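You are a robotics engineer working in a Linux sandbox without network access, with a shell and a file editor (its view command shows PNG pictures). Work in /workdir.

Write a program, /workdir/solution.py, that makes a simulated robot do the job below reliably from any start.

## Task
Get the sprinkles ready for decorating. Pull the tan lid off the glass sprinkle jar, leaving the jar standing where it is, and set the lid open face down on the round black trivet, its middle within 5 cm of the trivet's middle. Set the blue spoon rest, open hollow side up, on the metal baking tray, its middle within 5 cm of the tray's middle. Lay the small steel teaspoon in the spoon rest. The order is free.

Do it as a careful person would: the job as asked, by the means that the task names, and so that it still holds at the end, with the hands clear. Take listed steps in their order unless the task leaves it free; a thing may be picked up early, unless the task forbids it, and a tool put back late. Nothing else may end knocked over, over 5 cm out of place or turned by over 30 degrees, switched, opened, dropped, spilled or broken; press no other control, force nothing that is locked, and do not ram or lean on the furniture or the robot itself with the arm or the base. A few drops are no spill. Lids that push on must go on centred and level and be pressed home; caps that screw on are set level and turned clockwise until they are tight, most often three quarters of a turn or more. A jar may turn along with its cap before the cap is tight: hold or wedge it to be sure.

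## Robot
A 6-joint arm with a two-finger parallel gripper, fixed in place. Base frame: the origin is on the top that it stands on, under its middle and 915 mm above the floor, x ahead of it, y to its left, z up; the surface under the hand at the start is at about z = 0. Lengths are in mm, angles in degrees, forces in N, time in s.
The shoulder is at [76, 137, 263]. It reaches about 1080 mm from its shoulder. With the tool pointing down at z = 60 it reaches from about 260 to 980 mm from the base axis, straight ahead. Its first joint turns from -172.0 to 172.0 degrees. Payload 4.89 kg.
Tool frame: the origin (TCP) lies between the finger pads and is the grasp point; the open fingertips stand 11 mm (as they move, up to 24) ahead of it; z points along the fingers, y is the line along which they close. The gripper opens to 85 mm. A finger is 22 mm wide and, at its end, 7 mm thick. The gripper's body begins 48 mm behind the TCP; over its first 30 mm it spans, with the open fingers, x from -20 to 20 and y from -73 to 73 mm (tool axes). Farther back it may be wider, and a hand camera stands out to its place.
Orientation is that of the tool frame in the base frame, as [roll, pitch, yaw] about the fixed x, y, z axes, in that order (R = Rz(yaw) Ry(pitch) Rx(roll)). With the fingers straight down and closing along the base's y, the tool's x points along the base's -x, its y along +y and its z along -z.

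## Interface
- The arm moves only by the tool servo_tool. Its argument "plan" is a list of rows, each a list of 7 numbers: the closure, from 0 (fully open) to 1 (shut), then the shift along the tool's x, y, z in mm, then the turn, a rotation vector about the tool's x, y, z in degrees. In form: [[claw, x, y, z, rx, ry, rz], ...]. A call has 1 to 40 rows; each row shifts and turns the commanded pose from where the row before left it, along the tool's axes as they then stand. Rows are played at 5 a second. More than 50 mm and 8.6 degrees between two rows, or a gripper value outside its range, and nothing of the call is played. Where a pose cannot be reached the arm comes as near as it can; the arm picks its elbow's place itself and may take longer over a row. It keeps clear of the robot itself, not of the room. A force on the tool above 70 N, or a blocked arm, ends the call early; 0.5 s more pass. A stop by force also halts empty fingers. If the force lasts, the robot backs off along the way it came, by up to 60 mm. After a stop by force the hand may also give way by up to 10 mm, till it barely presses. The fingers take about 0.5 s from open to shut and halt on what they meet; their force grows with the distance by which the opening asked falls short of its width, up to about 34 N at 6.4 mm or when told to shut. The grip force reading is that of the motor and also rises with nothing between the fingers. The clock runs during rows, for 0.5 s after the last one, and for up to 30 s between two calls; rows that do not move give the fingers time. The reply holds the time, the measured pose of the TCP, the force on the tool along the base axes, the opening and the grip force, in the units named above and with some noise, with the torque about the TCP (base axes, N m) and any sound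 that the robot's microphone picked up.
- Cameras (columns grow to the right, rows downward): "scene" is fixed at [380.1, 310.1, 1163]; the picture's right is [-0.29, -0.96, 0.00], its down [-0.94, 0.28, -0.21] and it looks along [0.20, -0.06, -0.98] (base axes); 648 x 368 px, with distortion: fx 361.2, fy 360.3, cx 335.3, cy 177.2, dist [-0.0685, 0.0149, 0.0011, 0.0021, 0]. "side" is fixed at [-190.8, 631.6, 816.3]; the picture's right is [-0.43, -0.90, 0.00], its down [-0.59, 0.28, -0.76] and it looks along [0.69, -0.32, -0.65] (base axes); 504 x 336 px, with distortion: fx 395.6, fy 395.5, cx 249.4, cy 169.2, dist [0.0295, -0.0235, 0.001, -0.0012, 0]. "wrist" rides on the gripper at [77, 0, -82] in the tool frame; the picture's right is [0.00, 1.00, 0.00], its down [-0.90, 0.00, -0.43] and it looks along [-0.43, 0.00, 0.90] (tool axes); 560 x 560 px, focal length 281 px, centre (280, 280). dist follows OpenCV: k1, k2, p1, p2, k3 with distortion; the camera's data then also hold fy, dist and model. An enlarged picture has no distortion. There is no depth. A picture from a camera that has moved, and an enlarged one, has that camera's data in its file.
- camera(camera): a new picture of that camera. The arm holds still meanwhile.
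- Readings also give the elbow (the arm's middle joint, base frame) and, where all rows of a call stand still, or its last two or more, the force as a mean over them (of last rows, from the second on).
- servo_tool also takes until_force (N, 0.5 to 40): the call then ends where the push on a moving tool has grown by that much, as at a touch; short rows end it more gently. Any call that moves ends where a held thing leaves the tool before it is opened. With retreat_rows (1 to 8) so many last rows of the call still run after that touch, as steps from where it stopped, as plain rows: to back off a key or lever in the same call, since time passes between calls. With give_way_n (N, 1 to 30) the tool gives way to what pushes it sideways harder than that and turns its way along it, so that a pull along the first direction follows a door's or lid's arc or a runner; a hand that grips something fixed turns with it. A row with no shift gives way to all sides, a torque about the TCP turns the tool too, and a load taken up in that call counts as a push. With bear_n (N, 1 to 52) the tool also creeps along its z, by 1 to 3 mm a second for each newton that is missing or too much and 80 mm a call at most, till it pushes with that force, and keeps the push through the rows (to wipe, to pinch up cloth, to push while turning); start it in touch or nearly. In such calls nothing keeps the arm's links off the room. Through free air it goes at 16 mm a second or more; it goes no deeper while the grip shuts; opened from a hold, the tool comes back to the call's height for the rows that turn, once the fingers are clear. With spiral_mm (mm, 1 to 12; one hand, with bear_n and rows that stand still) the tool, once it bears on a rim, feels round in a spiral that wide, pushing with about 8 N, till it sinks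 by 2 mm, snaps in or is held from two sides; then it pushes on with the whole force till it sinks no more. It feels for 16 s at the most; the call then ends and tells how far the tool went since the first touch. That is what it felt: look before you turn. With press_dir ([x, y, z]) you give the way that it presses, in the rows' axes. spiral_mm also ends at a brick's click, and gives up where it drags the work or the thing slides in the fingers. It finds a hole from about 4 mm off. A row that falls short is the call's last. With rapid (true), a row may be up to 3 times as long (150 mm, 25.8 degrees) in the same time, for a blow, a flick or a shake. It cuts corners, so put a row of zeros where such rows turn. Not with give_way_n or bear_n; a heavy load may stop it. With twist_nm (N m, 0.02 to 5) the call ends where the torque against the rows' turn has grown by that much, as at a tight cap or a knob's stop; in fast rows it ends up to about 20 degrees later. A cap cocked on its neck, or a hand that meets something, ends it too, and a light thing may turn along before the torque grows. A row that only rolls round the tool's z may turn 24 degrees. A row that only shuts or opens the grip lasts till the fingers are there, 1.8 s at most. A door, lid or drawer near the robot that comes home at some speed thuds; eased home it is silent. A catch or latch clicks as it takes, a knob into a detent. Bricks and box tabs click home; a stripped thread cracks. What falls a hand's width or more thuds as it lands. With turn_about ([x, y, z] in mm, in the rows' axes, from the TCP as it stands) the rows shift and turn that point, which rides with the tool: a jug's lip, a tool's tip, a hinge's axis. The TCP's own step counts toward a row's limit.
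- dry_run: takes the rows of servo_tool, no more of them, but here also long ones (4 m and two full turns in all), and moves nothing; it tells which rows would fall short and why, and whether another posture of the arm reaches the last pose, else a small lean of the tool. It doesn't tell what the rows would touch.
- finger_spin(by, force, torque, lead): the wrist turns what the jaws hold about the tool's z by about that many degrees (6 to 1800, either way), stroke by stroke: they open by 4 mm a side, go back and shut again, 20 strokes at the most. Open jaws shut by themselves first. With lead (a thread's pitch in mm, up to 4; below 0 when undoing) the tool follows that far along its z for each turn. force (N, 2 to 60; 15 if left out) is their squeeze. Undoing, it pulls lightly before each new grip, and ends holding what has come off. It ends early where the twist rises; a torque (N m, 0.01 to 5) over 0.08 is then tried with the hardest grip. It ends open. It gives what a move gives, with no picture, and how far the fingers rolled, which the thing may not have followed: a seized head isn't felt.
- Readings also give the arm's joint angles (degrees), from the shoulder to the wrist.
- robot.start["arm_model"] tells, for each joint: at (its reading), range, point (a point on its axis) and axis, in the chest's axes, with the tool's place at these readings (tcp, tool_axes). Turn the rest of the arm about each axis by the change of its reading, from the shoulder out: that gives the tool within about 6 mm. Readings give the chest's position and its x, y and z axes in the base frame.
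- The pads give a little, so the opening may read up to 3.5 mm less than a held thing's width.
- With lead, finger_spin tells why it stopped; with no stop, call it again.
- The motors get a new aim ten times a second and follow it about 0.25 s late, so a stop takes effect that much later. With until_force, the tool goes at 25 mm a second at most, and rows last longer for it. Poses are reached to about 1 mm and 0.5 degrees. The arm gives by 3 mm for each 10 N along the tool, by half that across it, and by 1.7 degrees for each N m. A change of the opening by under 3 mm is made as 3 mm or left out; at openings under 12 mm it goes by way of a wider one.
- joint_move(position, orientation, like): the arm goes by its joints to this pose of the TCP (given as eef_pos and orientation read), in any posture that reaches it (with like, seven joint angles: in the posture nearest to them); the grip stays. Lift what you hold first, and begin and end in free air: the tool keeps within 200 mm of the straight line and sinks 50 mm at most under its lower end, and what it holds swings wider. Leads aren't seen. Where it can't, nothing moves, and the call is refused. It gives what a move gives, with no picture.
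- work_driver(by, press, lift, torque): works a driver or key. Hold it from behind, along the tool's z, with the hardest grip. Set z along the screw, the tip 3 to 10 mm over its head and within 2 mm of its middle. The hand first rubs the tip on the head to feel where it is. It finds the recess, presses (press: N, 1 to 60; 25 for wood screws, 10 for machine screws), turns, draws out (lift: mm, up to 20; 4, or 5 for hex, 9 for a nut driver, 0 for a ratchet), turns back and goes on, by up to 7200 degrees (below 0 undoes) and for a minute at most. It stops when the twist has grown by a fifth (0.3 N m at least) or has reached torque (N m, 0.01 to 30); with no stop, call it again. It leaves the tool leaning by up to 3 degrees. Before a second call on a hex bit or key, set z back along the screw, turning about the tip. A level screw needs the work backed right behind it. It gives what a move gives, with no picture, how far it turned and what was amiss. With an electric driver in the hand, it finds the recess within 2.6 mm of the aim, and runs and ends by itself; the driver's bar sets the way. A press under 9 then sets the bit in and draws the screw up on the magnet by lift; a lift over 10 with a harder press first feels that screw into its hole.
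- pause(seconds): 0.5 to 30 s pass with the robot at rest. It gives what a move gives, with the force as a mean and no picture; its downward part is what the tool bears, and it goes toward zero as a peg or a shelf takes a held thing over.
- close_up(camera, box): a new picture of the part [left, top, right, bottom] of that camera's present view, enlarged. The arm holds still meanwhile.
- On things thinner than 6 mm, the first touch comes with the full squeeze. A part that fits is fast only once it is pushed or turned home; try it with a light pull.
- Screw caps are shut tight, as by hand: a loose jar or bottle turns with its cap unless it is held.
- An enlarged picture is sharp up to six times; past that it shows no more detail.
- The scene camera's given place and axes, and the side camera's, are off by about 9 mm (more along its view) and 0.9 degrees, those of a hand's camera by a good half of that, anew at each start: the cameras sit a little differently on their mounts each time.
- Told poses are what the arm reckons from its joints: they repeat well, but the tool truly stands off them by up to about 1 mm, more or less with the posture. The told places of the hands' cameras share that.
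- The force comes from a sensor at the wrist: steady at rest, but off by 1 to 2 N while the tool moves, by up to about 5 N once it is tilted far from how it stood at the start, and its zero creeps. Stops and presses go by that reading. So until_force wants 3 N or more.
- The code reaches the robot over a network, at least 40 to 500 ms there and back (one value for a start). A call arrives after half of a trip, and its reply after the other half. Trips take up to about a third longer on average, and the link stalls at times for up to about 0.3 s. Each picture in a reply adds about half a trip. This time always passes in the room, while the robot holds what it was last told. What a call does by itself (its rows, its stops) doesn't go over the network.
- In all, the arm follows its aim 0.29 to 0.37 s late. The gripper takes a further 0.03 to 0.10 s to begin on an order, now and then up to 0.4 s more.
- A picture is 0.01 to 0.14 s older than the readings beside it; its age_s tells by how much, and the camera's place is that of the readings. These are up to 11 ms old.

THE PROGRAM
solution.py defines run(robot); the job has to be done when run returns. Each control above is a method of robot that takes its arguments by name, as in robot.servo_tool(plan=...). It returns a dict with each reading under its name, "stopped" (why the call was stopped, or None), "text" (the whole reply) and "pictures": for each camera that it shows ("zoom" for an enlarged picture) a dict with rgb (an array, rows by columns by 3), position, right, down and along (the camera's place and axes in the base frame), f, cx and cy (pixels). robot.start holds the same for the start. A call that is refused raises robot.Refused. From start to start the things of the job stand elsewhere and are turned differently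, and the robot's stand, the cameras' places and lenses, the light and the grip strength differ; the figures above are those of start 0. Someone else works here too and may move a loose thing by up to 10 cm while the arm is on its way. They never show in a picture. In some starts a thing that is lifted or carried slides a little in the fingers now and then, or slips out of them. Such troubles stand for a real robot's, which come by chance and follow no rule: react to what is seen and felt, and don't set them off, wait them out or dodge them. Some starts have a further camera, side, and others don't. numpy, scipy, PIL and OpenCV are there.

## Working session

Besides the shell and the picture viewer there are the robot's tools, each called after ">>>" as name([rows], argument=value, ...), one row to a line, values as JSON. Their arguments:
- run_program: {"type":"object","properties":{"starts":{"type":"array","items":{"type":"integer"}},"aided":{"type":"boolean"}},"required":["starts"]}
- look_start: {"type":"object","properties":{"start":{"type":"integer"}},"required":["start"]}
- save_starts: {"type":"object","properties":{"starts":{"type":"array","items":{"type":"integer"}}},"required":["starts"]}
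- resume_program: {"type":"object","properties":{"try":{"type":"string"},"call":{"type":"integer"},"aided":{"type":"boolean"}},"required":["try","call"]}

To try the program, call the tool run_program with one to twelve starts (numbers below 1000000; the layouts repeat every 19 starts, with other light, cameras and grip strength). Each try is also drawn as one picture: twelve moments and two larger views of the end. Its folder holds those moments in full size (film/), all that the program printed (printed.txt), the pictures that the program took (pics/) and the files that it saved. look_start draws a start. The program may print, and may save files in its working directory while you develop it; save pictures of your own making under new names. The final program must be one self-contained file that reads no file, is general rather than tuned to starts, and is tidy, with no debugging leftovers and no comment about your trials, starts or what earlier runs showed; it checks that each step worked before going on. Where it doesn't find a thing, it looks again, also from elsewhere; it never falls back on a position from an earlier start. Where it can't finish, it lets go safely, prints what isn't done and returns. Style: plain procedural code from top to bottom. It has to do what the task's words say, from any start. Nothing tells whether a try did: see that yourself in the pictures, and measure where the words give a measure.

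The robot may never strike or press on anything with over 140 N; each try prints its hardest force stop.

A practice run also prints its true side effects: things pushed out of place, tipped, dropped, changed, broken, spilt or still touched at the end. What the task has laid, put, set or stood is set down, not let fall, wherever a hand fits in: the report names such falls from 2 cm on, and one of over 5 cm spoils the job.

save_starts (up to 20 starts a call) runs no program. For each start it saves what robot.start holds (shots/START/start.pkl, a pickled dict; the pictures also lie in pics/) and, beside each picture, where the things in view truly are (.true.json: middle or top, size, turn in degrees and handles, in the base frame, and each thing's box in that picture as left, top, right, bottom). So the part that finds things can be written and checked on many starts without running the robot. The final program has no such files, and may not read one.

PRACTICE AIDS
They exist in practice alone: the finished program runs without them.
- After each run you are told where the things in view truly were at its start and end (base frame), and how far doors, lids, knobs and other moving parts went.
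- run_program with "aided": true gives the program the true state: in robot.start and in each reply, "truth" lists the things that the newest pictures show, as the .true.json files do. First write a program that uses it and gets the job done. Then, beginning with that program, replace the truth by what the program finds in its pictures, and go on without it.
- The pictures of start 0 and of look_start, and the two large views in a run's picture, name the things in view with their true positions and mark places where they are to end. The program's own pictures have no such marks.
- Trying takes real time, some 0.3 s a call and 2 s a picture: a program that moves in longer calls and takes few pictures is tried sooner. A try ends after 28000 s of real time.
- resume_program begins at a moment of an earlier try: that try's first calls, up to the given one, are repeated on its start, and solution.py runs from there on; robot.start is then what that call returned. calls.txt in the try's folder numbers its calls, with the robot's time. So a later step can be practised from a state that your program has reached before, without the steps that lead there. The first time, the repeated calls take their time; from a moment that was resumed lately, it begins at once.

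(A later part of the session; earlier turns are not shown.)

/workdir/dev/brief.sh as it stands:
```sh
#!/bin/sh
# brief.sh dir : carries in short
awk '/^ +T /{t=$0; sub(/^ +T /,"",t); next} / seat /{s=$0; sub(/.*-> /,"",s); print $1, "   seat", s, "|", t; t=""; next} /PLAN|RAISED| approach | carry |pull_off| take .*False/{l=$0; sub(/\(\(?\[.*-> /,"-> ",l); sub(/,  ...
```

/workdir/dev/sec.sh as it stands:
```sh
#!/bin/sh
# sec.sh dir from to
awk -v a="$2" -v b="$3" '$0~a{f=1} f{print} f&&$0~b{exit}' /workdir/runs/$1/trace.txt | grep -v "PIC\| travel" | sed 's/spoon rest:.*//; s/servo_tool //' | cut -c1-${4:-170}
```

```bash
cd /workdir && dev/brief.sh 026_start0; dev/sec.sh 026_start0 "take .lid" pull_off 190 | sed 's/\[[-0-9., ]*\] \[[-0-9., ]*\] F/F/; s/T lid //; s/foot.*jar/jar/' | grep -v "load\|pause" | paste - - | sed 's/  */ /g' | cut -c1-190 | head -40
```

```text
  31.7 approach (lid, [737.4, 558.6, 85.0] y0 s0.92, -> (hold(0,180,-10,11.0), 330) [0.5s]
44.7    seat sunk 9.0 tipped 14.6 s0.73 [0.1s] | 
  89.2 pull_off () RAISED Stuck('the lid has not come off')
  89.2 lid_step (()) RAISED Stuck('the lid has not come off')
 107.0 approach (lid, [736.8, 558.0, 85.0] y0 s0.91, -> (hold(0,180,-10,11.0), 0) [0.5s]
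119.8    seat sunk 8.5 tipped 14.4 s0.75 [0.1s] | lid [739.0, 558.0, 99.0] t1 off [1.0, -1.5, 0.6] foot 86 jar [739.0, 558.0, 49.0] t1
 146.2 pull_off () -> None [0.0s]
 146.2 PLAN 39 high 6 [(737, 558, 112, -360), (667, 503, 112, -360), (597, 453, 44, -365), (529, 417, 44, -383), (460, 381, 44, -401), (392, 344, 44, -419), (324, 308, 44, -436), (255, 271, 44, -454)]
147.7    seat sunk 7.7 tipped 15.1 s0.75 [0.1s] | lid [738.0, 558.0, 125.0] t1 off [0.7, -0.4, 0.2] foot 112 jar [738.0, 557.0, 47.0] t0
150.9    seat sunk 0.2 tipped -2.1 s0.74 [0.1s] | lid [639.0, 480.0, 56.0] t1 off [0.7, -0.6, -0.1] foot 44
 152.5 carry -> False [0.3s]
 180.4 approach (lid, [653.3, 492.6, 2.0] y0 s0.91, -> (hold(0,180,-10,4), 210) [0.5s]
193.4    seat sunk 2.4 tipped -2.8 s0.61 [0.1s] | lid [655.0, 492.0, 13.0] t1 off [1.3, -0.8, -0.0] foot 1
 193.4 PLAN 30 high 0 [(654, 493, 44, -150), (589, 436, 51, -149), (511, 397, 44, -146), (433, 359, 44, -143), (355, 320, 44, -140), (277, 281, 44, -137)] [0.2s]
195.9    seat sunk 2.5 tipped -2.7 s0.68 [0.1s] | lid [654.0, 493.0, 54.0] t1 off [0.4, -0.2, -1.7] foot 43
198.7    seat sunk 2.4 tipped -2.7 s0.69 [0.1s] | lid [559.0, 421.0, 62.0] t1 off [0.7, -0.0, -2.1] foot 52
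201.4    seat sunk 2.5 tipped -2.6 s0.67 [0.1s] | lid [449.0, 366.0, 54.0] t0 off [0.6, -0.1, -2.0] foot 44
204.2    seat sunk 2.8 tipped -2.4 s0.69 [0.1s] | lid [339.0, 312.0, 55.0] t0 off [0.2, -0.0, -1.7] foot 44
207.0    seat sunk 2.4 tipped -2.7 s0.69 [0.1s] | lid [231.0, 256.0, 55.0] t1 off [0.6, -0.1, -1.4] foot 44
 208.5 carry -> True [0.4s]
 237.1 approach (spoon rest, [797.3, -75.1, 2.0] y297 s0.94, -> (hold(-25,180,0,1), 296.85) [0.1s]
249.7    seat sunk 3.8 tipped 0.8 s0.74 [0.1s] | lid [213.0, 249.0, 31.0] t0 off [-0.1, 0.3, -1.5] foot 20
 249.7 PLAN 30 high 0 [(797, -74, 44, -423), (770, -1, 44, -434), (746, 65, 44, -455), (722, 130, 44, -476), (698, 196, 44, -498), (674, 261, 44, -519)] [0.1s]
252.2    seat sunk 3.8 tipped 1.5 s0.72 [0.1s] | spoon rest [798.0, -76.0, 54.0] t1 off [0.3, -1.5, -3.4] foot 43
254.9    seat sunk 3.8 tipped 0.5 s0.75 [0.1s] | spoon rest [760.0, 24.0, 54.0] t0 off [-0.8, -1.7, -3.1] foot 43
257.6    seat sunk 3.8 tipped 0.9 s0.67 [0.1s] | spoon rest [727.0, 116.0, 55.0] t0 off [-0.6, -1.0, -3.0] foot 44
260.4    seat sunk 3.8 tipped 0.6 s0.71 [0.1s] | spoon rest [692.0, 208.0, 54.0] t0 off [-0.8, -0.8, -3.3] foot 43
263.2    seat sunk 5.2 tipped 3.8 s0.57 [0.1s] | spoon rest [659.0, 300.0, 55.0] t1 off [-1.2, -0.4, -3.1] foot 44
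 264.7 carry -> True [0.4s]
 295.4 approach (teaspoon, [627.9, 650.3, 1.0] y179 s0.79, -> (hold(-12,180,0,1.5), 179.31) [0.1s]
309.4    seat sunk -0.4 tipped -3.2 s0.77 [0.1s] | spoon rest [655.0, 313.0, 18.0] t0 off [-0.4, -0.6, -3.1] foot 7
 309.4 PLAN 31 high 0 [(628, 650, 44, -180), (631, 627, 44, -214), (636, 589, 44, -240), (648, 502, 52, -240), (653, 426, 52, -229), (646, 369, 52, -203), (640, 312, 52, -176)] [0.1s]
311.9    seat sunk -0.6 tipped -4.4 s0.73 [0.1s] | teaspoon [631.0, 649.0, 50.0] t0 off [2.2, -0.7, -1.2] foot 44
314.6    seat sunk 0.5 tipped -3.7 s0.65 [0.1s] | teaspoon [634.0, 616.0, 50.0] t1 off [2.0, -2.1, -0.8] foot 44
317.3    seat sunk -0.3 tipped -4.2 s0.72 [0.1s] | teaspoon [647.0, 517.0, 50.0] t1 off [1.1, -2.4, -1.1] foot 44
320.1    seat sunk 2.2 tipped -2.7 s0.70 [0.1s] | teaspoon [653.0, 413.0, 58.0] t1 off [1.5, -1.6, -1.7] foot 53
322.8    seat sunk -0.3 tipped -3.8 s0.73 [0.1s] | teaspoon [644.0, 334.0, 57.0] t1 off [1.7, -1.0, -1.0] foot 51
 324.6 carry -> True [0.4s]
 44.7 take (lid, [737.4, 558.6, 85.0] y0 s0.92, ([214.0, 249.9, 19.0] y0 s0.00, [214.0, 249.9, 19.0] y15 s0.00, [214.0, 249.9, 19.0] y30 s0.00, [214.0, 249.9, 19.0] y45 s0.00), ()) -> True 	
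 [738.0, 556.0, 99.0] t4 off [2.4, 0.4, -0.2] jar [739.0, 558.0, 49.0] t4	 49.5 n8 F[1.1, 3.5, 3.7] M[0.47, -0.21, 0.06] w68.8 g33.9 
 [740.0, 560.0, 99.0] t5 off [0.4, -2.2, -0.5] jar [738.0, 557.0, 49.0] t5	 51.2 n4 F[-0.2, 0.3, -3.1] M[-0.03, -0.01, 0.01] w68.8 g33.5 
 [739.0, 558.0, 102.0] t0 off [0.9, -0.6, -1.1] jar [739.0, 557.0, 52.0] t0	 [739.0, 558.0, 102.0] t0 off [0.9, -0.5, -1.1] jar [739.0, 557.0, 52.0] t0
 54.8 n7 F[-2.4, -3.5, 4.6] M[-0.53, 0.23, 0.01] w68.8 g33.4 	 [738.0, 556.0, 99.0] t4 off [1.7, 0.0, 0.1] jar [740.0, 559.0, 49.0] t4
 57.3 n8 F[1.4, 2.5, 3.5] M[0.34, -0.11, 0.02] w68.8 g34.0 	 [740.0, 560.0, 99.0] t5 off [0.0, -1.9, -0.2] jar [738.0, 556.0, 49.0] t5
 59.0 n4 F[-0.3, 0.8, -3.0] M[-0.14, -0.04, -0.01] w68.8 g34.1 	 [740.0, 558.0, 102.0] t1 off [1.5, -0.6, -1.0] jar [739.0, 557.0, 52.0] t1
 [740.0, 558.0, 102.0] t1 off [1.5, -0.5, -1.0] jar [739.0, 557.0, 52.0] t1	 62.6 n7 F[-2.2, -2.1, 4.2] M[-0.68, 0.27, -0.03] w68.8 g33.8 
 [739.0, 556.0, 99.0] t4 off [2.5, 0.1, 0.1] jar [740.0, 559.0, 49.0] t4	 65.1 n8 F[1.4, 2.7, 3.8] M[0.4, -0.16, 0.02] w68.8 g33.4 
 [741.0, 560.0, 99.0] t5 off [0.9, -2.1, -0.0] jar [739.0, 556.0, 49.0] t5	 66.8 n4 F[0.0, 0.7, -2.4] M[-0.09, 0.02, 0.01] w68.8 g34.0 
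 [739.0, 558.0, 103.0] t1 off [0.7, -0.7, 0.3] jar [739.0, 557.0, 53.0] t1	 [739.0, 558.0, 103.0] t1 off [0.7, -0.7, -0.0] jar [739.0, 557.0, 53.0] t1
 70.4 n7 F[-2.1, -2.8, 5.0] M[-0.63, 0.31, -0.02] w68.8 g33.2 	 [739.0, 557.0, 99.0] t3 off [2.0, 0.5, 0.9] jar [740.0, 559.0, 49.0] t3
 72.9 n8 F[1.7, 2.8, 4.1] M[0.37, -0.2, 0.03] w68.8 g33.6 	 [741.0, 561.0, 99.0] t5 off [0.4, -1.7, 0.8] jar [739.0, 557.0, 49.0] t5
 74.6 n4 F[0.0, 0.8, -2.8] M[-0.11, 0.0, -0.02] w68.8 g33.5 	 [739.0, 558.0, 104.0] t1 off [0.5, -1.1, 1.0] jar [739.0, 558.0, 53.0] t1
 [739.0, 558.0, 105.0] t1 off [0.7, -0.9, 1.0] jar [739.0, 557.0, 54.0] t1	 78.1 n7 F[-2.2, -2.5, 4.2] M[-0.53, 0.24, -0.01] w68.8 g34.1 
 [738.0, 556.0, 99.0] t4 off [1.8, -0.2, 1.3] jar [740.0, 559.0, 49.0] t4	 80.7 n8 F[1.6, 2.2, 3.5] M[0.33, -0.17, 0.02] w68.8 g33.4 
 [740.0, 560.0, 99.0] t5 off [0.2, -1.5, 0.6] jar [738.0, 556.0, 49.0] t5	 82.4 n4 F[0.4, 0.4, -2.9] M[-0.05, 0.06, 0.01] w68.8 g33.6 
 [739.0, 558.0, 105.0] t1 off [0.9, -1.2, 1.1] jar [739.0, 558.0, 55.0] t1	 [739.0, 558.0, 105.0] t1 off [0.9, -1.2, 1.0] jar [739.0, 558.0, 55.0] t1
 85.1 n3 F[0.0, 0.5, -2.0] M[-0.04, 0.02, 0.03] w68.8 g33.6 	 [739.0, 558.0, 99.0] t1 off [1.0, -1.5, 0.6] jar [739.0, 558.0, 49.0] t1
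 86.4 n1 F[0.03, 0.4, 0.14] M[-0.01, 0.02, 0.02] w85.1 g0.1 	 88.0 n3 F[-0.5, 0.2, -0.1] M[-0.02, -0.08, 0.01] w85.1 g0.0 
 89.2 n2 F[-0.3, 0.3, -0.5] M[-0.05, -0.05, 0.01] w85.1 g0.1 	 89.2 pull_off () RAISED Stuck('the lid has not come off')
```

```bash
cd /workdir && wc -l dev/main.py && sed -n 1,520p dev/main.py
```

```text
1015 dev/main.py
"""Get the sprinkles ready: lid onto the trivet, spoon rest onto the tray, teaspoon into the rest.

Things are found by matching their outlines in the pictures, roughly with the scene camera and then
closely with the hand's camera. Each step is checked by a new look and repeated if it did not hold.
Lengths are in mm, angles in degrees. A thing's place is that of the middle of its foot.
"""
from types import SimpleNamespace

import cv2
import numpy as np
from scipy.ndimage import maximum_filter1d
from scipy.optimize import least_squares, minimize
from scipy.spatial.transform import Rotation

UP = np.array([0.0, 0.0, 1.0])
WAIST = np.array([60.0, 0.0, 0.0])  # a point on the first joint's axis
CAMERA = np.array([77.0, 0.0, -82.0])  # the hand's camera in the tool frame
FULL_OPENING = 85.0
TRAVEL_HEIGHT = 180.0
HOVER = 125.0
CARRY = 44.0  # the height of a carried thing's foot: low, in case it slips
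ON_JAR, ON_TRIVET, ON_TRAY = 85.0, 19.0, 4.0  # heights at which things are borne

arm = SimpleNamespace()  # the robot, its newest readings, its grip and its camera's correction
known = {}  # where each thing was last seen or left, by name


class Stuck(Exception):
    """A go at a step cannot go on."""


class Missing(Exception):
    """A thing is nowhere to be seen."""


# ---------------------------------------------------------------- geometry

def heading(angle):
    return np.array([np.cos(np.radians(angle)), np.sin(np.radians(angle)), 0.0])


def bearing(vector):
    return np.degrees(np.arctan2(vector[1], vector[0]))


def wrap(angle):
    return (angle + 180) % 360 - 180


def apart(a, b):
    return np.linalg.norm((a - b)[..., :2], axis=-1)


def turn(axis, angle):
    return cv2.Rodrigues(np.asarray(axis, float) * np.radians(angle))[0]


def turn_between(a, b):
    return Rotation.from_matrix(a.T @ b).as_rotvec(degrees=True)


def facing(yaw, lean):
    """Tool axes with the camera looking toward yaw; a negative lean tips the fingers the other way."""
    return turn(UP, yaw) @ turn([0, 1, 0], 180 - lean)


def place(pos, yaw=0.0, score=0.0):
    return SimpleNamespace(pos=np.array(pos, float), yaw=yaw, score=score)


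# ---------------------------------------------------------------- how the things look

def colours(rgb):
    return cv2.split(rgb.astype(np.float32) + 25)


def lightness(rgb):
    return np.log(sum(colours(rgb)) / 3)


def fine_detail(rgb):
    light = lightness(rgb)
    return light - cv2.GaussianBlur(light, (0, 0), 1.5)


def grain(rgb):
    light = lightness(rgb)
    return cv2.blur(np.abs(cv2.GaussianBlur(light, (0, 0), 0.7) - cv2.GaussianBlur(light, (0, 0), 1.6)), (5, 5))


def darkness(rgb):
    light = lightness(rgb)
    return np.maximum(0, np.float32(np.percentile(light, 80)) - light)


def blueness(rgb):
    r, g, b = colours(rgb)
    return np.clip(1 - np.maximum(r, 0.87 * g) / b, 0.08, 0.45)


def tanness(rgb):
    r, g, b = colours(rgb)
    return np.clip((np.minimum(r, g) - b) / r, 0.04, 0.3)


def is_pink(rgb):
    r, g, b = colours(rgb)
    return (r > 1.2 * g) & (b > 0.85 * g)


def is_grey(rgb):
    r, g, b = colours(cv2.blur(rgb, (3, 3)))
    return (np.abs(r / g - np.median(r / g)) < 0.15) & (np.abs(b / g - np.median(b / g)) < 0.22)


def is_glinting(rgb):
    busy = grain(rgb)
    return (busy > 1.5 * np.median(busy)) & is_grey(rgb)


def circle(radius, z):
    return np.array([radius * heading(angle) + z * UP for angle in range(0, 360, 5)])


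def mirrored(side):
    side = np.array(side, float)
    return np.vstack([side * [1, -1, 1], side[::-1]])


def strokes(points, along):
    along = along / np.linalg.norm(along, axis=1, keepdims=True)
    return SimpleNamespace(points=points, along=along, inward=np.cross(UP, along))


def model(name, corners, guards=(), **traits):
    """A thing's outline, and how to match it.

    channel: the image in which its edge shows.   surface: which pixels look like its inside.
    order: 1 if it is higher than its surroundings in that image, 2 if it may be either.
    faint: the weakest slope that counts as an edge (0: judged from the picture).
    guards: lines beside it along which no edge should run.   wall: how far its side shows below its top.
    spread: the outline's tolerance.   cell, turn_step: the steps of the rough search.
    feet: heights at which it may stand.   whole: the share of its outline that has to be in view.
    enough: the score from which a match is believed.   distance: from how far to look at it.
    small: whether it takes an enlarged picture to be sure of it.
    """
    loop = np.vstack([corners, corners[:1]])
    steps = np.linspace(0, len(corners), 240, endpoint=False)
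    points = np.stack([np.interp(steps, range(len(loop)), c) for c in loop.T], 1)
    usual = dict(order=1, wall=0, spread=1.0, turn_step=360, feet=(0,), whole=0.65, enough=0.5, distance=300, small=False)
    return SimpleNamespace(
        name=name,
        rim=strokes(points, np.roll(points, -1, 0) - np.roll(points, 1, 0)),
        guards=[strokes(np.linspace(a, b, 24), np.tile(np.subtract(b, a), (24, 1))) for a, b in guards],
        inside=np.vstack([points * [0.9, k, 1] for k in (0.15, 0.45, 0.75)]),
        reach=np.linalg.norm(points[:, :2], axis=1).max(),
        top=points[:, 2].max(),
        **usual | traits)


def grip(opening, widths, tips, ahead, offsets, release):
    """How a thing is taken: the opening before and after, its width in the fingers, the fingertips' height
    over its foot, how far they then stand ahead of the TCP, and places along it to take it by."""
    return SimpleNamespace(opening=opening, widths=widths, tips=tips, ahead=ahead, offsets=offsets, release=release)


TRAY_EDGE = mirrored([(-184, 20, 11), (-184, 62, 11), (-184, 108, 11), (-170, 124, 11), (-115, 124, 11),
                      (-58, 124, 11), (0, 124, 11), (58, 124, 11), (115, 124, 11), (170, 124, 11),
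                      (184, 108, 11), (184, 62, 11), (184, 20, 11)])
REST_EDGE = mirrored([(-109, 4, 11), (-102, 16, 11), (-90, 22.7, 11), (-72, 23.5, 11), (-53, 23.5, 12),
                      (-34, 23.5, 14), (-15, 23.6, 15), (-3, 29, 16), (8, 36.5, 17), (20, 42, 18), (35, 45.8, 20),
                      (50, 47, 21), (65, 46, 22), (80, 42, 22), (95, 32, 22), (104, 21, 22), (109, 8, 22)])
SPOON_EDGE = mirrored([(-69.5, 1, 7), (-66, 4, 7), (-45, 3.8, 7), (-24, 3.1, 8), (-3, 2.5, 9), (18, 1.8, 9),
                       (23, 3, 9), (27, 8, 9), (34, 12.3, 9), (42, 14.2, 9), (50, 14, 9), (58, 12, 9),
                       (65, 8.3, 9), (69.5, 3, 9)])
SPOON_GUARDS = [((-112, 0, 8), (-78, 0, 8)), ((78, 0, 8), (112, 0, 8)),
                ((-65, 12, 8), (12, 10, 8)), ((-65, -12, 8), (12, -10, 8))]
SPOON_GRIP = grip(opening=30, widths=(2, 14), tips=1.5, ahead=24, offsets=(-12, -24, -36), release=17)

LID = model("lid", circle(35, 25), channel=tanness, surface=lambda rgb: tanness(rgb) > 0.13,
            faint=0.015, cell=2.5, spread=0.6, wall=14, feet=(ON_JAR, ON_TRIVET, 2), distance=260,
            grip=grip(opening=85, widths=(64, 74), tips=4, ahead=16.5, offsets=(0,), release=85))
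TRIVET = model("trivet", circle(89, 18), channel=darkness, surface=lambda rgb: (darkness(rgb) > 0.3) & is_grey(rgb),
               faint=0.04, cell=4, spread=1.5, wall=6, enough=0.45)
TRAY = model("tray", TRAY_EDGE, channel=lightness, surface=lambda rgb: (grain(rgb) < 0.012) & is_grey(rgb),
             order=2, faint=0.025, cell=4, spread=5, turn_step=3, enough=0.55, distance=420)
REST = model("spoon rest", REST_EDGE, channel=blueness, surface=lambda rgb: blueness(rgb) > 0.3,
             faint=0.018, cell=4, turn_step=6, feet=(2,), enough=0.55,
             grip=grip(opening=68, widths=(42, 56), tips=1, ahead=20.5, offsets=(-25, -40), release=66))
SPOON = model("teaspoon", SPOON_EDGE, SPOON_GUARDS, channel=fine_detail, surface=is_glinting,
              order=2, faint=0, cell=1.4, spread=0.45, turn_step=3, feet=(1,), whole=0.95, enough=0.47, small=True,
              grip=SPOON_GRIP)
LAID_SPOON = model("teaspoon", SPOON_EDGE, channel=lambda rgb: -blueness(rgb), surface=lambda rgb: blueness(rgb) < 0.3,
                   faint=0.015, cell=1.4, spread=1.2, turn_step=3, feet=(10,), whole=0.95, enough=0.35, small=True,
                   grip=SPOON_GRIP)
JAR = model("jar", circle(34, 94), channel=fine_detail, surface=lambda rgb: np.ones(rgb.shape[:2]),
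            order=2, faint=0, cell=2, spread=0.8, enough=0.6)
BOWL = model("wafer bowl", circle(73, 67), channel=lightness, surface=lambda rgb: 2.0 * is_pink(rgb),
             order=2, faint=0.02, cell=3, spread=1.5, whole=0.5, enough=0.35)


# ---------------------------------------------------------------- pictures

def mounted(told, fix):
    """A camera's place and axes, corrected by a shift and a turn in its own frame."""
    position, axes = told
    return position + axes @ fix[:3], axes @ turn(fix[3:], 1)


def as_view(picture, on_hand):
    told = np.array(picture["position"], float), np.array([picture["right"], picture["down"], picture["along"]]).T
    position, axes = mounted(told, arm.camera_fix) if on_hand else told
    view = SimpleNamespace(
        rgb=picture["rgb"], told=told, position=position, axes=axes,
        focal=np.array([picture["f"], picture.get("fy", picture["f"])]),
        centre=np.array([picture["cx"], picture["cy"]]) - 0.5,
        dist=picture.get("dist", np.zeros(5)), clear=np.zeros(picture["rgb"].shape[:2], np.uint8))
    view.clear[3:-3, 3:-3] = 1
    if on_hand:
        rows, columns = np.indices(view.clear.shape)
        x, y = (columns - view.centre[0]) / view.focal[0], (rows - view.centre[1]) / view.focal[1]
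        view.clear[(y > 0.7) | (y > 0.15) & (np.abs(x) > arm.now["gripper_width"] / 300)] = 0  # the fingers
    return view


def outline(shape, thing):
    return shape.rim.points @ turn(UP, thing.yaw).T + thing.pos


def hide(view, points):
    """Mask what lies within an outline and close to it."""
    rim = np.rint(project(view, points)[0]).astype(np.int32)
    cv2.fillPoly(view.clear, [rim], 0)
    cv2.polylines(view.clear, [rim], True, 0, int(0.1 * view.focal[0]))


def project(view, points):
    """The pixels of points in the base frame, and which of them are in view."""
    local = (points - view.position) @ view.axes
    x, y = np.clip(np.moveaxis(local[..., :2], -1, 0) / np.maximum(local[..., 2], 1e-3), -1.6, 1.6)
    k1, k2, p1, p2, k3 = view.dist
    r2 = x * x + y * y
    gain = 1 + r2 * (k1 + r2 * (k2 + r2 * k3))
    bent = [x * gain + 2 * p1 * x * y + p2 * (r2 + 2 * x * x), y * gain + p1 * (r2 + 2 * y * y) + 2 * p2 * x * y]
    pixels = np.stack(bent, -1) * view.focal + view.centre
    index = np.clip(pixels, 0, np.array(view.clear.shape[::-1]) - 1).astype(int)
    return pixels, (view.clear[index[..., 1], index[..., 0]] > 0) & (r2 < 2.5)


def plan_view(view, image, middle, half, cell):
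    """The image as seen from straight above on the level of middle; which cells are in view; their places."""
    ticks = np.arange(-half, half + cell / 2, cell)
    grid = np.stack([*np.meshgrid(ticks, ticks), np.zeros((len(ticks),) * 2)], -1) + middle
    pixels, seen = project(view, grid)
    flat = cv2.remap(image, pixels.astype(np.float32), None, cv2.INTER_LINEAR, borderMode=cv2.BORDER_REPLICATE)
    return flat, seen, grid


def scene_view():
    return as_view(arm.robot.camera(camera="scene")["pictures"]["scene"], False)


def hand_view():
    return as_view(arm.robot.camera(camera="wrist")["pictures"]["wrist"], True)


def enlarged(view, pos, half):
    """A new picture of the part of the hand camera's view that lies around pos."""
    size = view.rgb.shape[0]
    half = np.clip(half * view.focal[0] / ((pos - view.position) @ view.axes[:, 2]), size / 12, size / 2)
    middle = np.clip(project(view, pos)[0], half, size - half)
    box = [int(edge) for edge in (*middle - half, *middle + half)]
    return as_view(arm.robot.close_up(camera="wrist", box=box)["pictures"]["zoom"], True)


def fit_camera_mount(views, middle):
    """The correction that makes the counter's grain agree between the views, or None if it does not."""
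    marks = []
    for view in views:
        flat, seen, grid = plan_view(view, cv2.cvtColor(view.rgb, cv2.COLOR_RGB2GRAY), middle, 420, 1.2)
        mask = cv2.erode(seen.astype(np.uint8), np.ones((13, 13)))
        keys, codes = cv2.SIFT_create(2500, contrastThreshold=0.02).detectAndCompute(flat, mask)
        if len(keys) < 50:
            return None
        spots = np.array([[*key.pt, 0] for key in keys]) * 1.2 + grid[0, 0]
        marks.append(SimpleNamespace(spots=spots, codes=codes, told=view.told, rays=(spots - view.position) @ view.axes))
    pairs = []
    for i, a in enumerate(marks):
        for b in marks[:i]:
            near = (apart(a.spots[:, None], b.spots) < 45).astype(np.uint8)
            matches = cv2.BFMatcher().knnMatch(a.codes, b.codes, 2, mask=near)
            good = [m[0] for m in matches if len(m) == 2 and m[0].distance < 0.65 * m[1].distance]
            pairs.append([(a.told, a.rays[[m.queryIdx for m in good]]), (b.told, b.rays[[m.trainIdx for m in good]])])

    def on_counter(told, rays, fix):
        position, axes = mounted(told, fix)
        rays = rays @ axes.T
        return position[:2] - rays[:, :2] * position[2] / rays[:, 2:]

    def gaps(fix):
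        misses = [(on_counter(*a, fix) - on_counter(*b, fix)).ravel() for a, b in pairs]
        return np.concatenate(misses + [fix * [0.2, 0.2, 0.2, 2, 2, 2]])

    fix = np.zeros(6)
    for scale in (6, 2, 0.7):
        fix = least_squares(gaps, fix, loss="cauchy", f_scale=scale, x_scale=[5, 5, 5, 0.5, 0.5, 0.5]).x
    return fix if np.sum(np.abs(gaps(fix)) < 1) > 200 else None


# ---------------------------------------------------------------- matching outlines

def edge_field(image, shape, mm_per_pixel):
    """For each pixel, the direction of the edge there as a complex number, of size 1 where it is distinct."""
    smooth = cv2.GaussianBlur(image, (0, 0), 0.7)
    slope = (cv2.Scharr(smooth, -1, 1, 0) + 1j * cv2.Scharr(smooth, -1, 0, 1)) / 32
    size = np.abs(slope) + 1e-6
    field = (slope / size) ** shape.order * size ** 2
    field = np.dstack([field.real, field.imag, size ** 2]).astype(np.float32)
    field = cv2.GaussianBlur(field, (0, 0), shape.spread / mm_per_pixel + 0.3)
    faint = shape.faint or max(1.5 * np.median(size), 0.002)
    return field[..., :2] / (field[..., 2:] + np.float32(faint) ** 2)


def sample(image, pixels):
    return cv2.remap(image, pixels[None].astype(np.float32), None, cv2.INTER_LINEAR)[0]


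def agreement(view, field, shape, line, pos, rot):
    """How well the picture's edges follow each point of a line of the shape, and which points are in view."""
    points = line.points @ rot.T + pos
    points[:, 2] -= shape.wall * (np.sum((line.inward @ rot.T) * (points - view.position), 1) > 0)
    (pixels, ahead), (seen, _) = project(view, np.array([points, points + line.along @ rot.T]))
    way = (ahead - pixels) @ [1, 1j]
    normal = (-1j * way / (np.abs(way) + 1e-9)) ** shape.order
    return (sample(field, pixels) @ [1, -1j] * normal).real * seen, seen


def likeness(view, field, surface, shape, pos, yaw, whole):
    """A score from 0 to 1: edges all round the outline, none along its guards, and the right surface within."""
    rot = turn(UP, yaw)
    marks, seen = agreement(view, field, shape, shape.rim, pos, rot)
    parts = np.sort([m[s].mean() for m, s in zip(np.split(marks, 12), np.split(seen, 12)) if s.sum() > 9] or [0])
    edges = (parts[:(len(parts) + 1) // 2].mean() + parts.mean()) / 2 * np.clip(2 * seen.mean() / whole - 1, 0, 1)
    clutter = sum(max(0, agreement(view, field, shape, guard, pos, rot)[0].mean() - 0.2) for guard in shape.guards)
    pixels, seen = project(view, shape.inside @ rot.T + pos)
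    filled = (sample(surface, pixels) * seen).sum() / (seen.sum() + 1)
    return float(edges * max(0, 1 - clutter) * min(1, filled / 0.6))


def climb(merit, start, step):
    """The three numbers near start that have the most merit."""
    simplex = start + np.vstack([np.zeros(3), np.eye(3) * step])
    options = dict(initial_simplex=simplex, xatol=0.1, fatol=1e-3, maxfev=120)
    return minimize(lambda numbers: -merit(*numbers), start, method="Nelder-Mead", options=options).x


def refine(view, field, shape, pos, yaw):
    spin = 50 / shape.reach * (shape.turn_step < 360)

    def merit(x, y, twist):
        return agreement(view, field, shape, shape.rim, pos + [x, y, 0], turn(UP, yaw + spin * twist))[0].mean()

    x, y, twist = climb(merit, np.zeros(3), shape.cell)
    return pos + [x, y, 0], yaw + spin * twist


def stencil(shape, yaw, size):
    rot, pattern = turn(UP, yaw), np.zeros((2 * size + 1, 2 * size + 1, 2), np.float32)
    for line, weight in [(shape.rim, 1)] + [(guard, -1.3) for guard in shape.guards]:
        x, y = np.rint((line.points @ rot.T)[:, :2] / shape.cell).astype(int).T + size
        normal = (line.inward @ rot.T @ [1, 1j, 0]) ** shape.order
        np.add.at(pattern, (y, x), weight * np.stack([normal.real, normal.imag], 1))
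    return pattern


def rough_places(view, field, shape, middle, half):
    """The likeliest places and turns of the shape within half of middle."""
    top = shape.rim.points[:, 2].mean() * UP
    blur = max(0.3, 0.4 * shape.cell * view.focal[0] / np.linalg.norm(middle - view.position))
    flat, seen, grid = plan_view(view, cv2.GaussianBlur(field, (0, 0), blur), middle + top, half + shape.reach, shape.cell)
    left, upper, width, height = cv2.boundingRect(seen.astype(np.uint8))
    if min(width, height) < 2:
        return
    flat, seen, grid = (array[upper:upper + height, left:left + width] for array in (flat, seen, grid))
    along_y, along_x = np.gradient(project(view, grid)[0] @ [1, 1j])
    normal = (flat @ [1, 1j]) ** (1 / shape.order)
    normal = (normal * along_x.conj()).real + 1j * (normal * along_y.conj()).real
    edges = (normal / (np.abs(normal) + 1e-9)) ** shape.order * np.linalg.norm(flat, axis=2) * seen
    size = int(max(np.linalg.norm(line.points, axis=1).max() for line in [shape.rim, *shape.guards]) / shape.cell) + 2
    edges = cv2.copyMakeBorder(np.dstack([edges.real, edges.imag]).astype(np.float32), *[size] * 4, cv2.BORDER_CONSTANT)
    best, best_yaw = np.zeros(seen.shape, np.float32), np.zeros(seen.shape)
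    for yaw in range(0, 360, shape.turn_step):
        match = cv2.matchTemplate(edges, stencil(shape, yaw, size), cv2.TM_CCORR)
        best_yaw[match > best] = yaw
        best = np.maximum(best, match)
    best[apart(grid, middle) > half] = 0
    for _ in range(12):
        peak = np.unravel_index(np.argmax(best), best.shape)
        if best[peak] < 25:
            return
        yield grid[peak] - top, best_yaw[peak]
        best[apart(grid, grid[peak]) < 0.2 * shape.reach] = 0


def search(view, shape, middle, half, least, whole=None):
    """The distinct matches of the shape within half of middle that score at least so much, best first."""
    surface = shape.surface(view.rgb).astype(np.float32)
    field = edge_field(shape.channel(view.rgb), shape, np.linalg.norm(middle - view.position) / view.focal[0])
    matches = []
    for foot in shape.feet:
        for rough in rough_places(view, field, shape, np.array([*middle[:2], foot]), half):
            pos, yaw = refine(view, field, shape, *rough)
            matches.append(place(pos, yaw, likeness(view, field, surface, shape, pos, yaw, whole or shape.whole)))
    distinct = []
    for match in sorted(matches, key=lambda m: -m.score):
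        if match.score >= least and all(apart(match.pos, other.pos) > 30 for other in distinct):
            distinct.append(match)
    return distinct


# ---------------------------------------------------------------- the arm

def tool_pose():
    rot = Rotation.from_euler("xyz", arm.now["orientation"], degrees=True).as_matrix()
    return np.array(arm.now["eef_pos"], float), rot


def forward(joints):
    """The tool's place and axes at these joint angles, and each joint's axis and a point on it."""
    start = arm.robot.start
    links = start["arm_model"]
    rot, shift = np.array(start["chest axes"]).T, np.array(start["chest position"])
    axes, points = [], []
    for axis, point, angle in zip(links["axis"], np.array(links["point"]), joints - np.array(links["at"])):
        axes.append(rot @ axis)
        points.append(rot @ point + shift)
        step = turn(axis, angle)
        shift, rot = shift + rot @ (point - step @ point), rot @ step
    return rot @ links["tcp"] + shift, rot @ np.array(links["tool_axes"]).T, np.array(axes), np.array(points)


def inverse(pos, rot):
    """Joint angles, elbow up, that come as near to the pose as they can, and whether they reach it."""
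    waist = bearing(pos - WAIST) - 15
    joints = np.array([waist, 15, 0, 100, 115, 90, wrap(waist - bearing(-rot[:, 0]))])
    for _ in range(20):
        at, tool_axes, axes, points = forward(joints)
        miss = np.r_[pos - at, 300 * np.radians(tool_axes @ turn_between(tool_axes, rot))]
        if np.linalg.norm(miss) < 1:
            break
        jacobian = np.hstack([np.cross(axes, at - points), 300 * axes]).T
        step = np.degrees(np.linalg.solve(jacobian.T @ jacobian + 25 * np.eye(7), jacobian.T @ miss))
        joints += step * min(1, 25 / np.abs(step).max())
    joints[6] = wrap(joints[6])
    return joints, np.linalg.norm(miss) < 1


def strain(pos, rot):
    """A cost that grows as the arm nears its limits at this pose, and a little with the wrist's turn to it."""
    joints, reached = inverse(pos, rot)
    low, high = np.array(arm.robot.start["arm_model"]["range"]).T
    room = np.append(np.minimum(joints - low, high - joints)[high > low], (joints[3] - 15) / 2)
    if not reached or room.min() < 3:
        return np.inf
    return np.sum(np.maximum(0, 15 - room) ** 2) / 30 + abs(joints[6] - arm.now["joint angles"][6]) / 200


def rows_through(poses, start, step, turn_step):
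    pos, rot = start
    rows = []
    for to_pos, to_rot in poses:
        spin = turn_between(rot, to_rot)
        count = int(np.ceil(max(1, np.linalg.norm(to_pos - pos) / step, np.linalg.norm(spin) / turn_step)))
        for i in range(count):
            shift = (to_pos - pos) @ rot @ turn(spin, i / count)
            rows.append(np.r_[arm.claw, shift / count, spin / count].tolist())
        pos, rot = to_pos, to_rot
    return rows


def follow(poses, step=45.0, turn_step=8.0, start=None, **options):
    """Move through the poses in straight lines. False if the move was stopped on the way."""
    rows = rows_through(poses, start or tool_pose(), step, turn_step)
    for first in range(0, len(rows), 40):
        arm.now = arm.robot.servo_tool(plan=rows[first:first + 40], **options)
        if arm.now["stopped"]:
            return False
    return True


def spin_between(start, goal):
    """The turn about the upright from one pose to another, the way round that the wrist can go."""
    change = inverse(*goal)[0] - inverse(*start)[0]
    spin = change[0] - change[6]
    return spin + wrap(bearing(goal[1][:, 1]) - bearing(start[1][:, 1]) - spin)


def route(start, goal, bulge):
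    """Poses that rise to the travel height, swing round the base and sink to the goal."""
    (from_pos, from_rot), (to_pos, to_rot) = start, goal
    spin = spin_between(start, goal)
    tilt = turn_between(turn(UP, spin) @ from_rot, to_rot)
    if apart(from_pos, to_pos) < 25 and abs(spin) < 20:
        return [goal]
    first, last = (np.array([apart(pos, WAIST), bearing(pos - WAIST), pos[2]]) for pos in (from_pos, to_pos))
    length = np.hypot(last[0] - first[0], np.radians(last[1] - first[1]) * max(first[0], last[0])) + 2 * bulge
    count = int(max(length / 42, np.hypot(spin, np.linalg.norm(tilt)) / 7.5)) + 1
    poses = []
    for share in np.linspace(0, 1, count + 1):
        radius, angle, z = first + share * (last - first)
        radius += np.clip(550 - radius, -bulge, bulge) * np.sin(np.pi * share)
        rot = turn(UP, spin * share) @ from_rot @ turn(tilt, share)
        poses.append((WAIST + radius * heading(angle) + max(z, TRAVEL_HEIGHT) * UP, rot))
    return poses + [goal]


def can_follow(poses, then):
    """Whether the arm can follow a long run of poses, and then go on through a few more."""
    samples = poses[:-2:len(poses) // 16 + 1] + poses[-2:] + list(then)
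    return not arm.robot.dry_run(plan=rows_through(samples, tool_pose(), 4000, 180)).get("would fall short")
```

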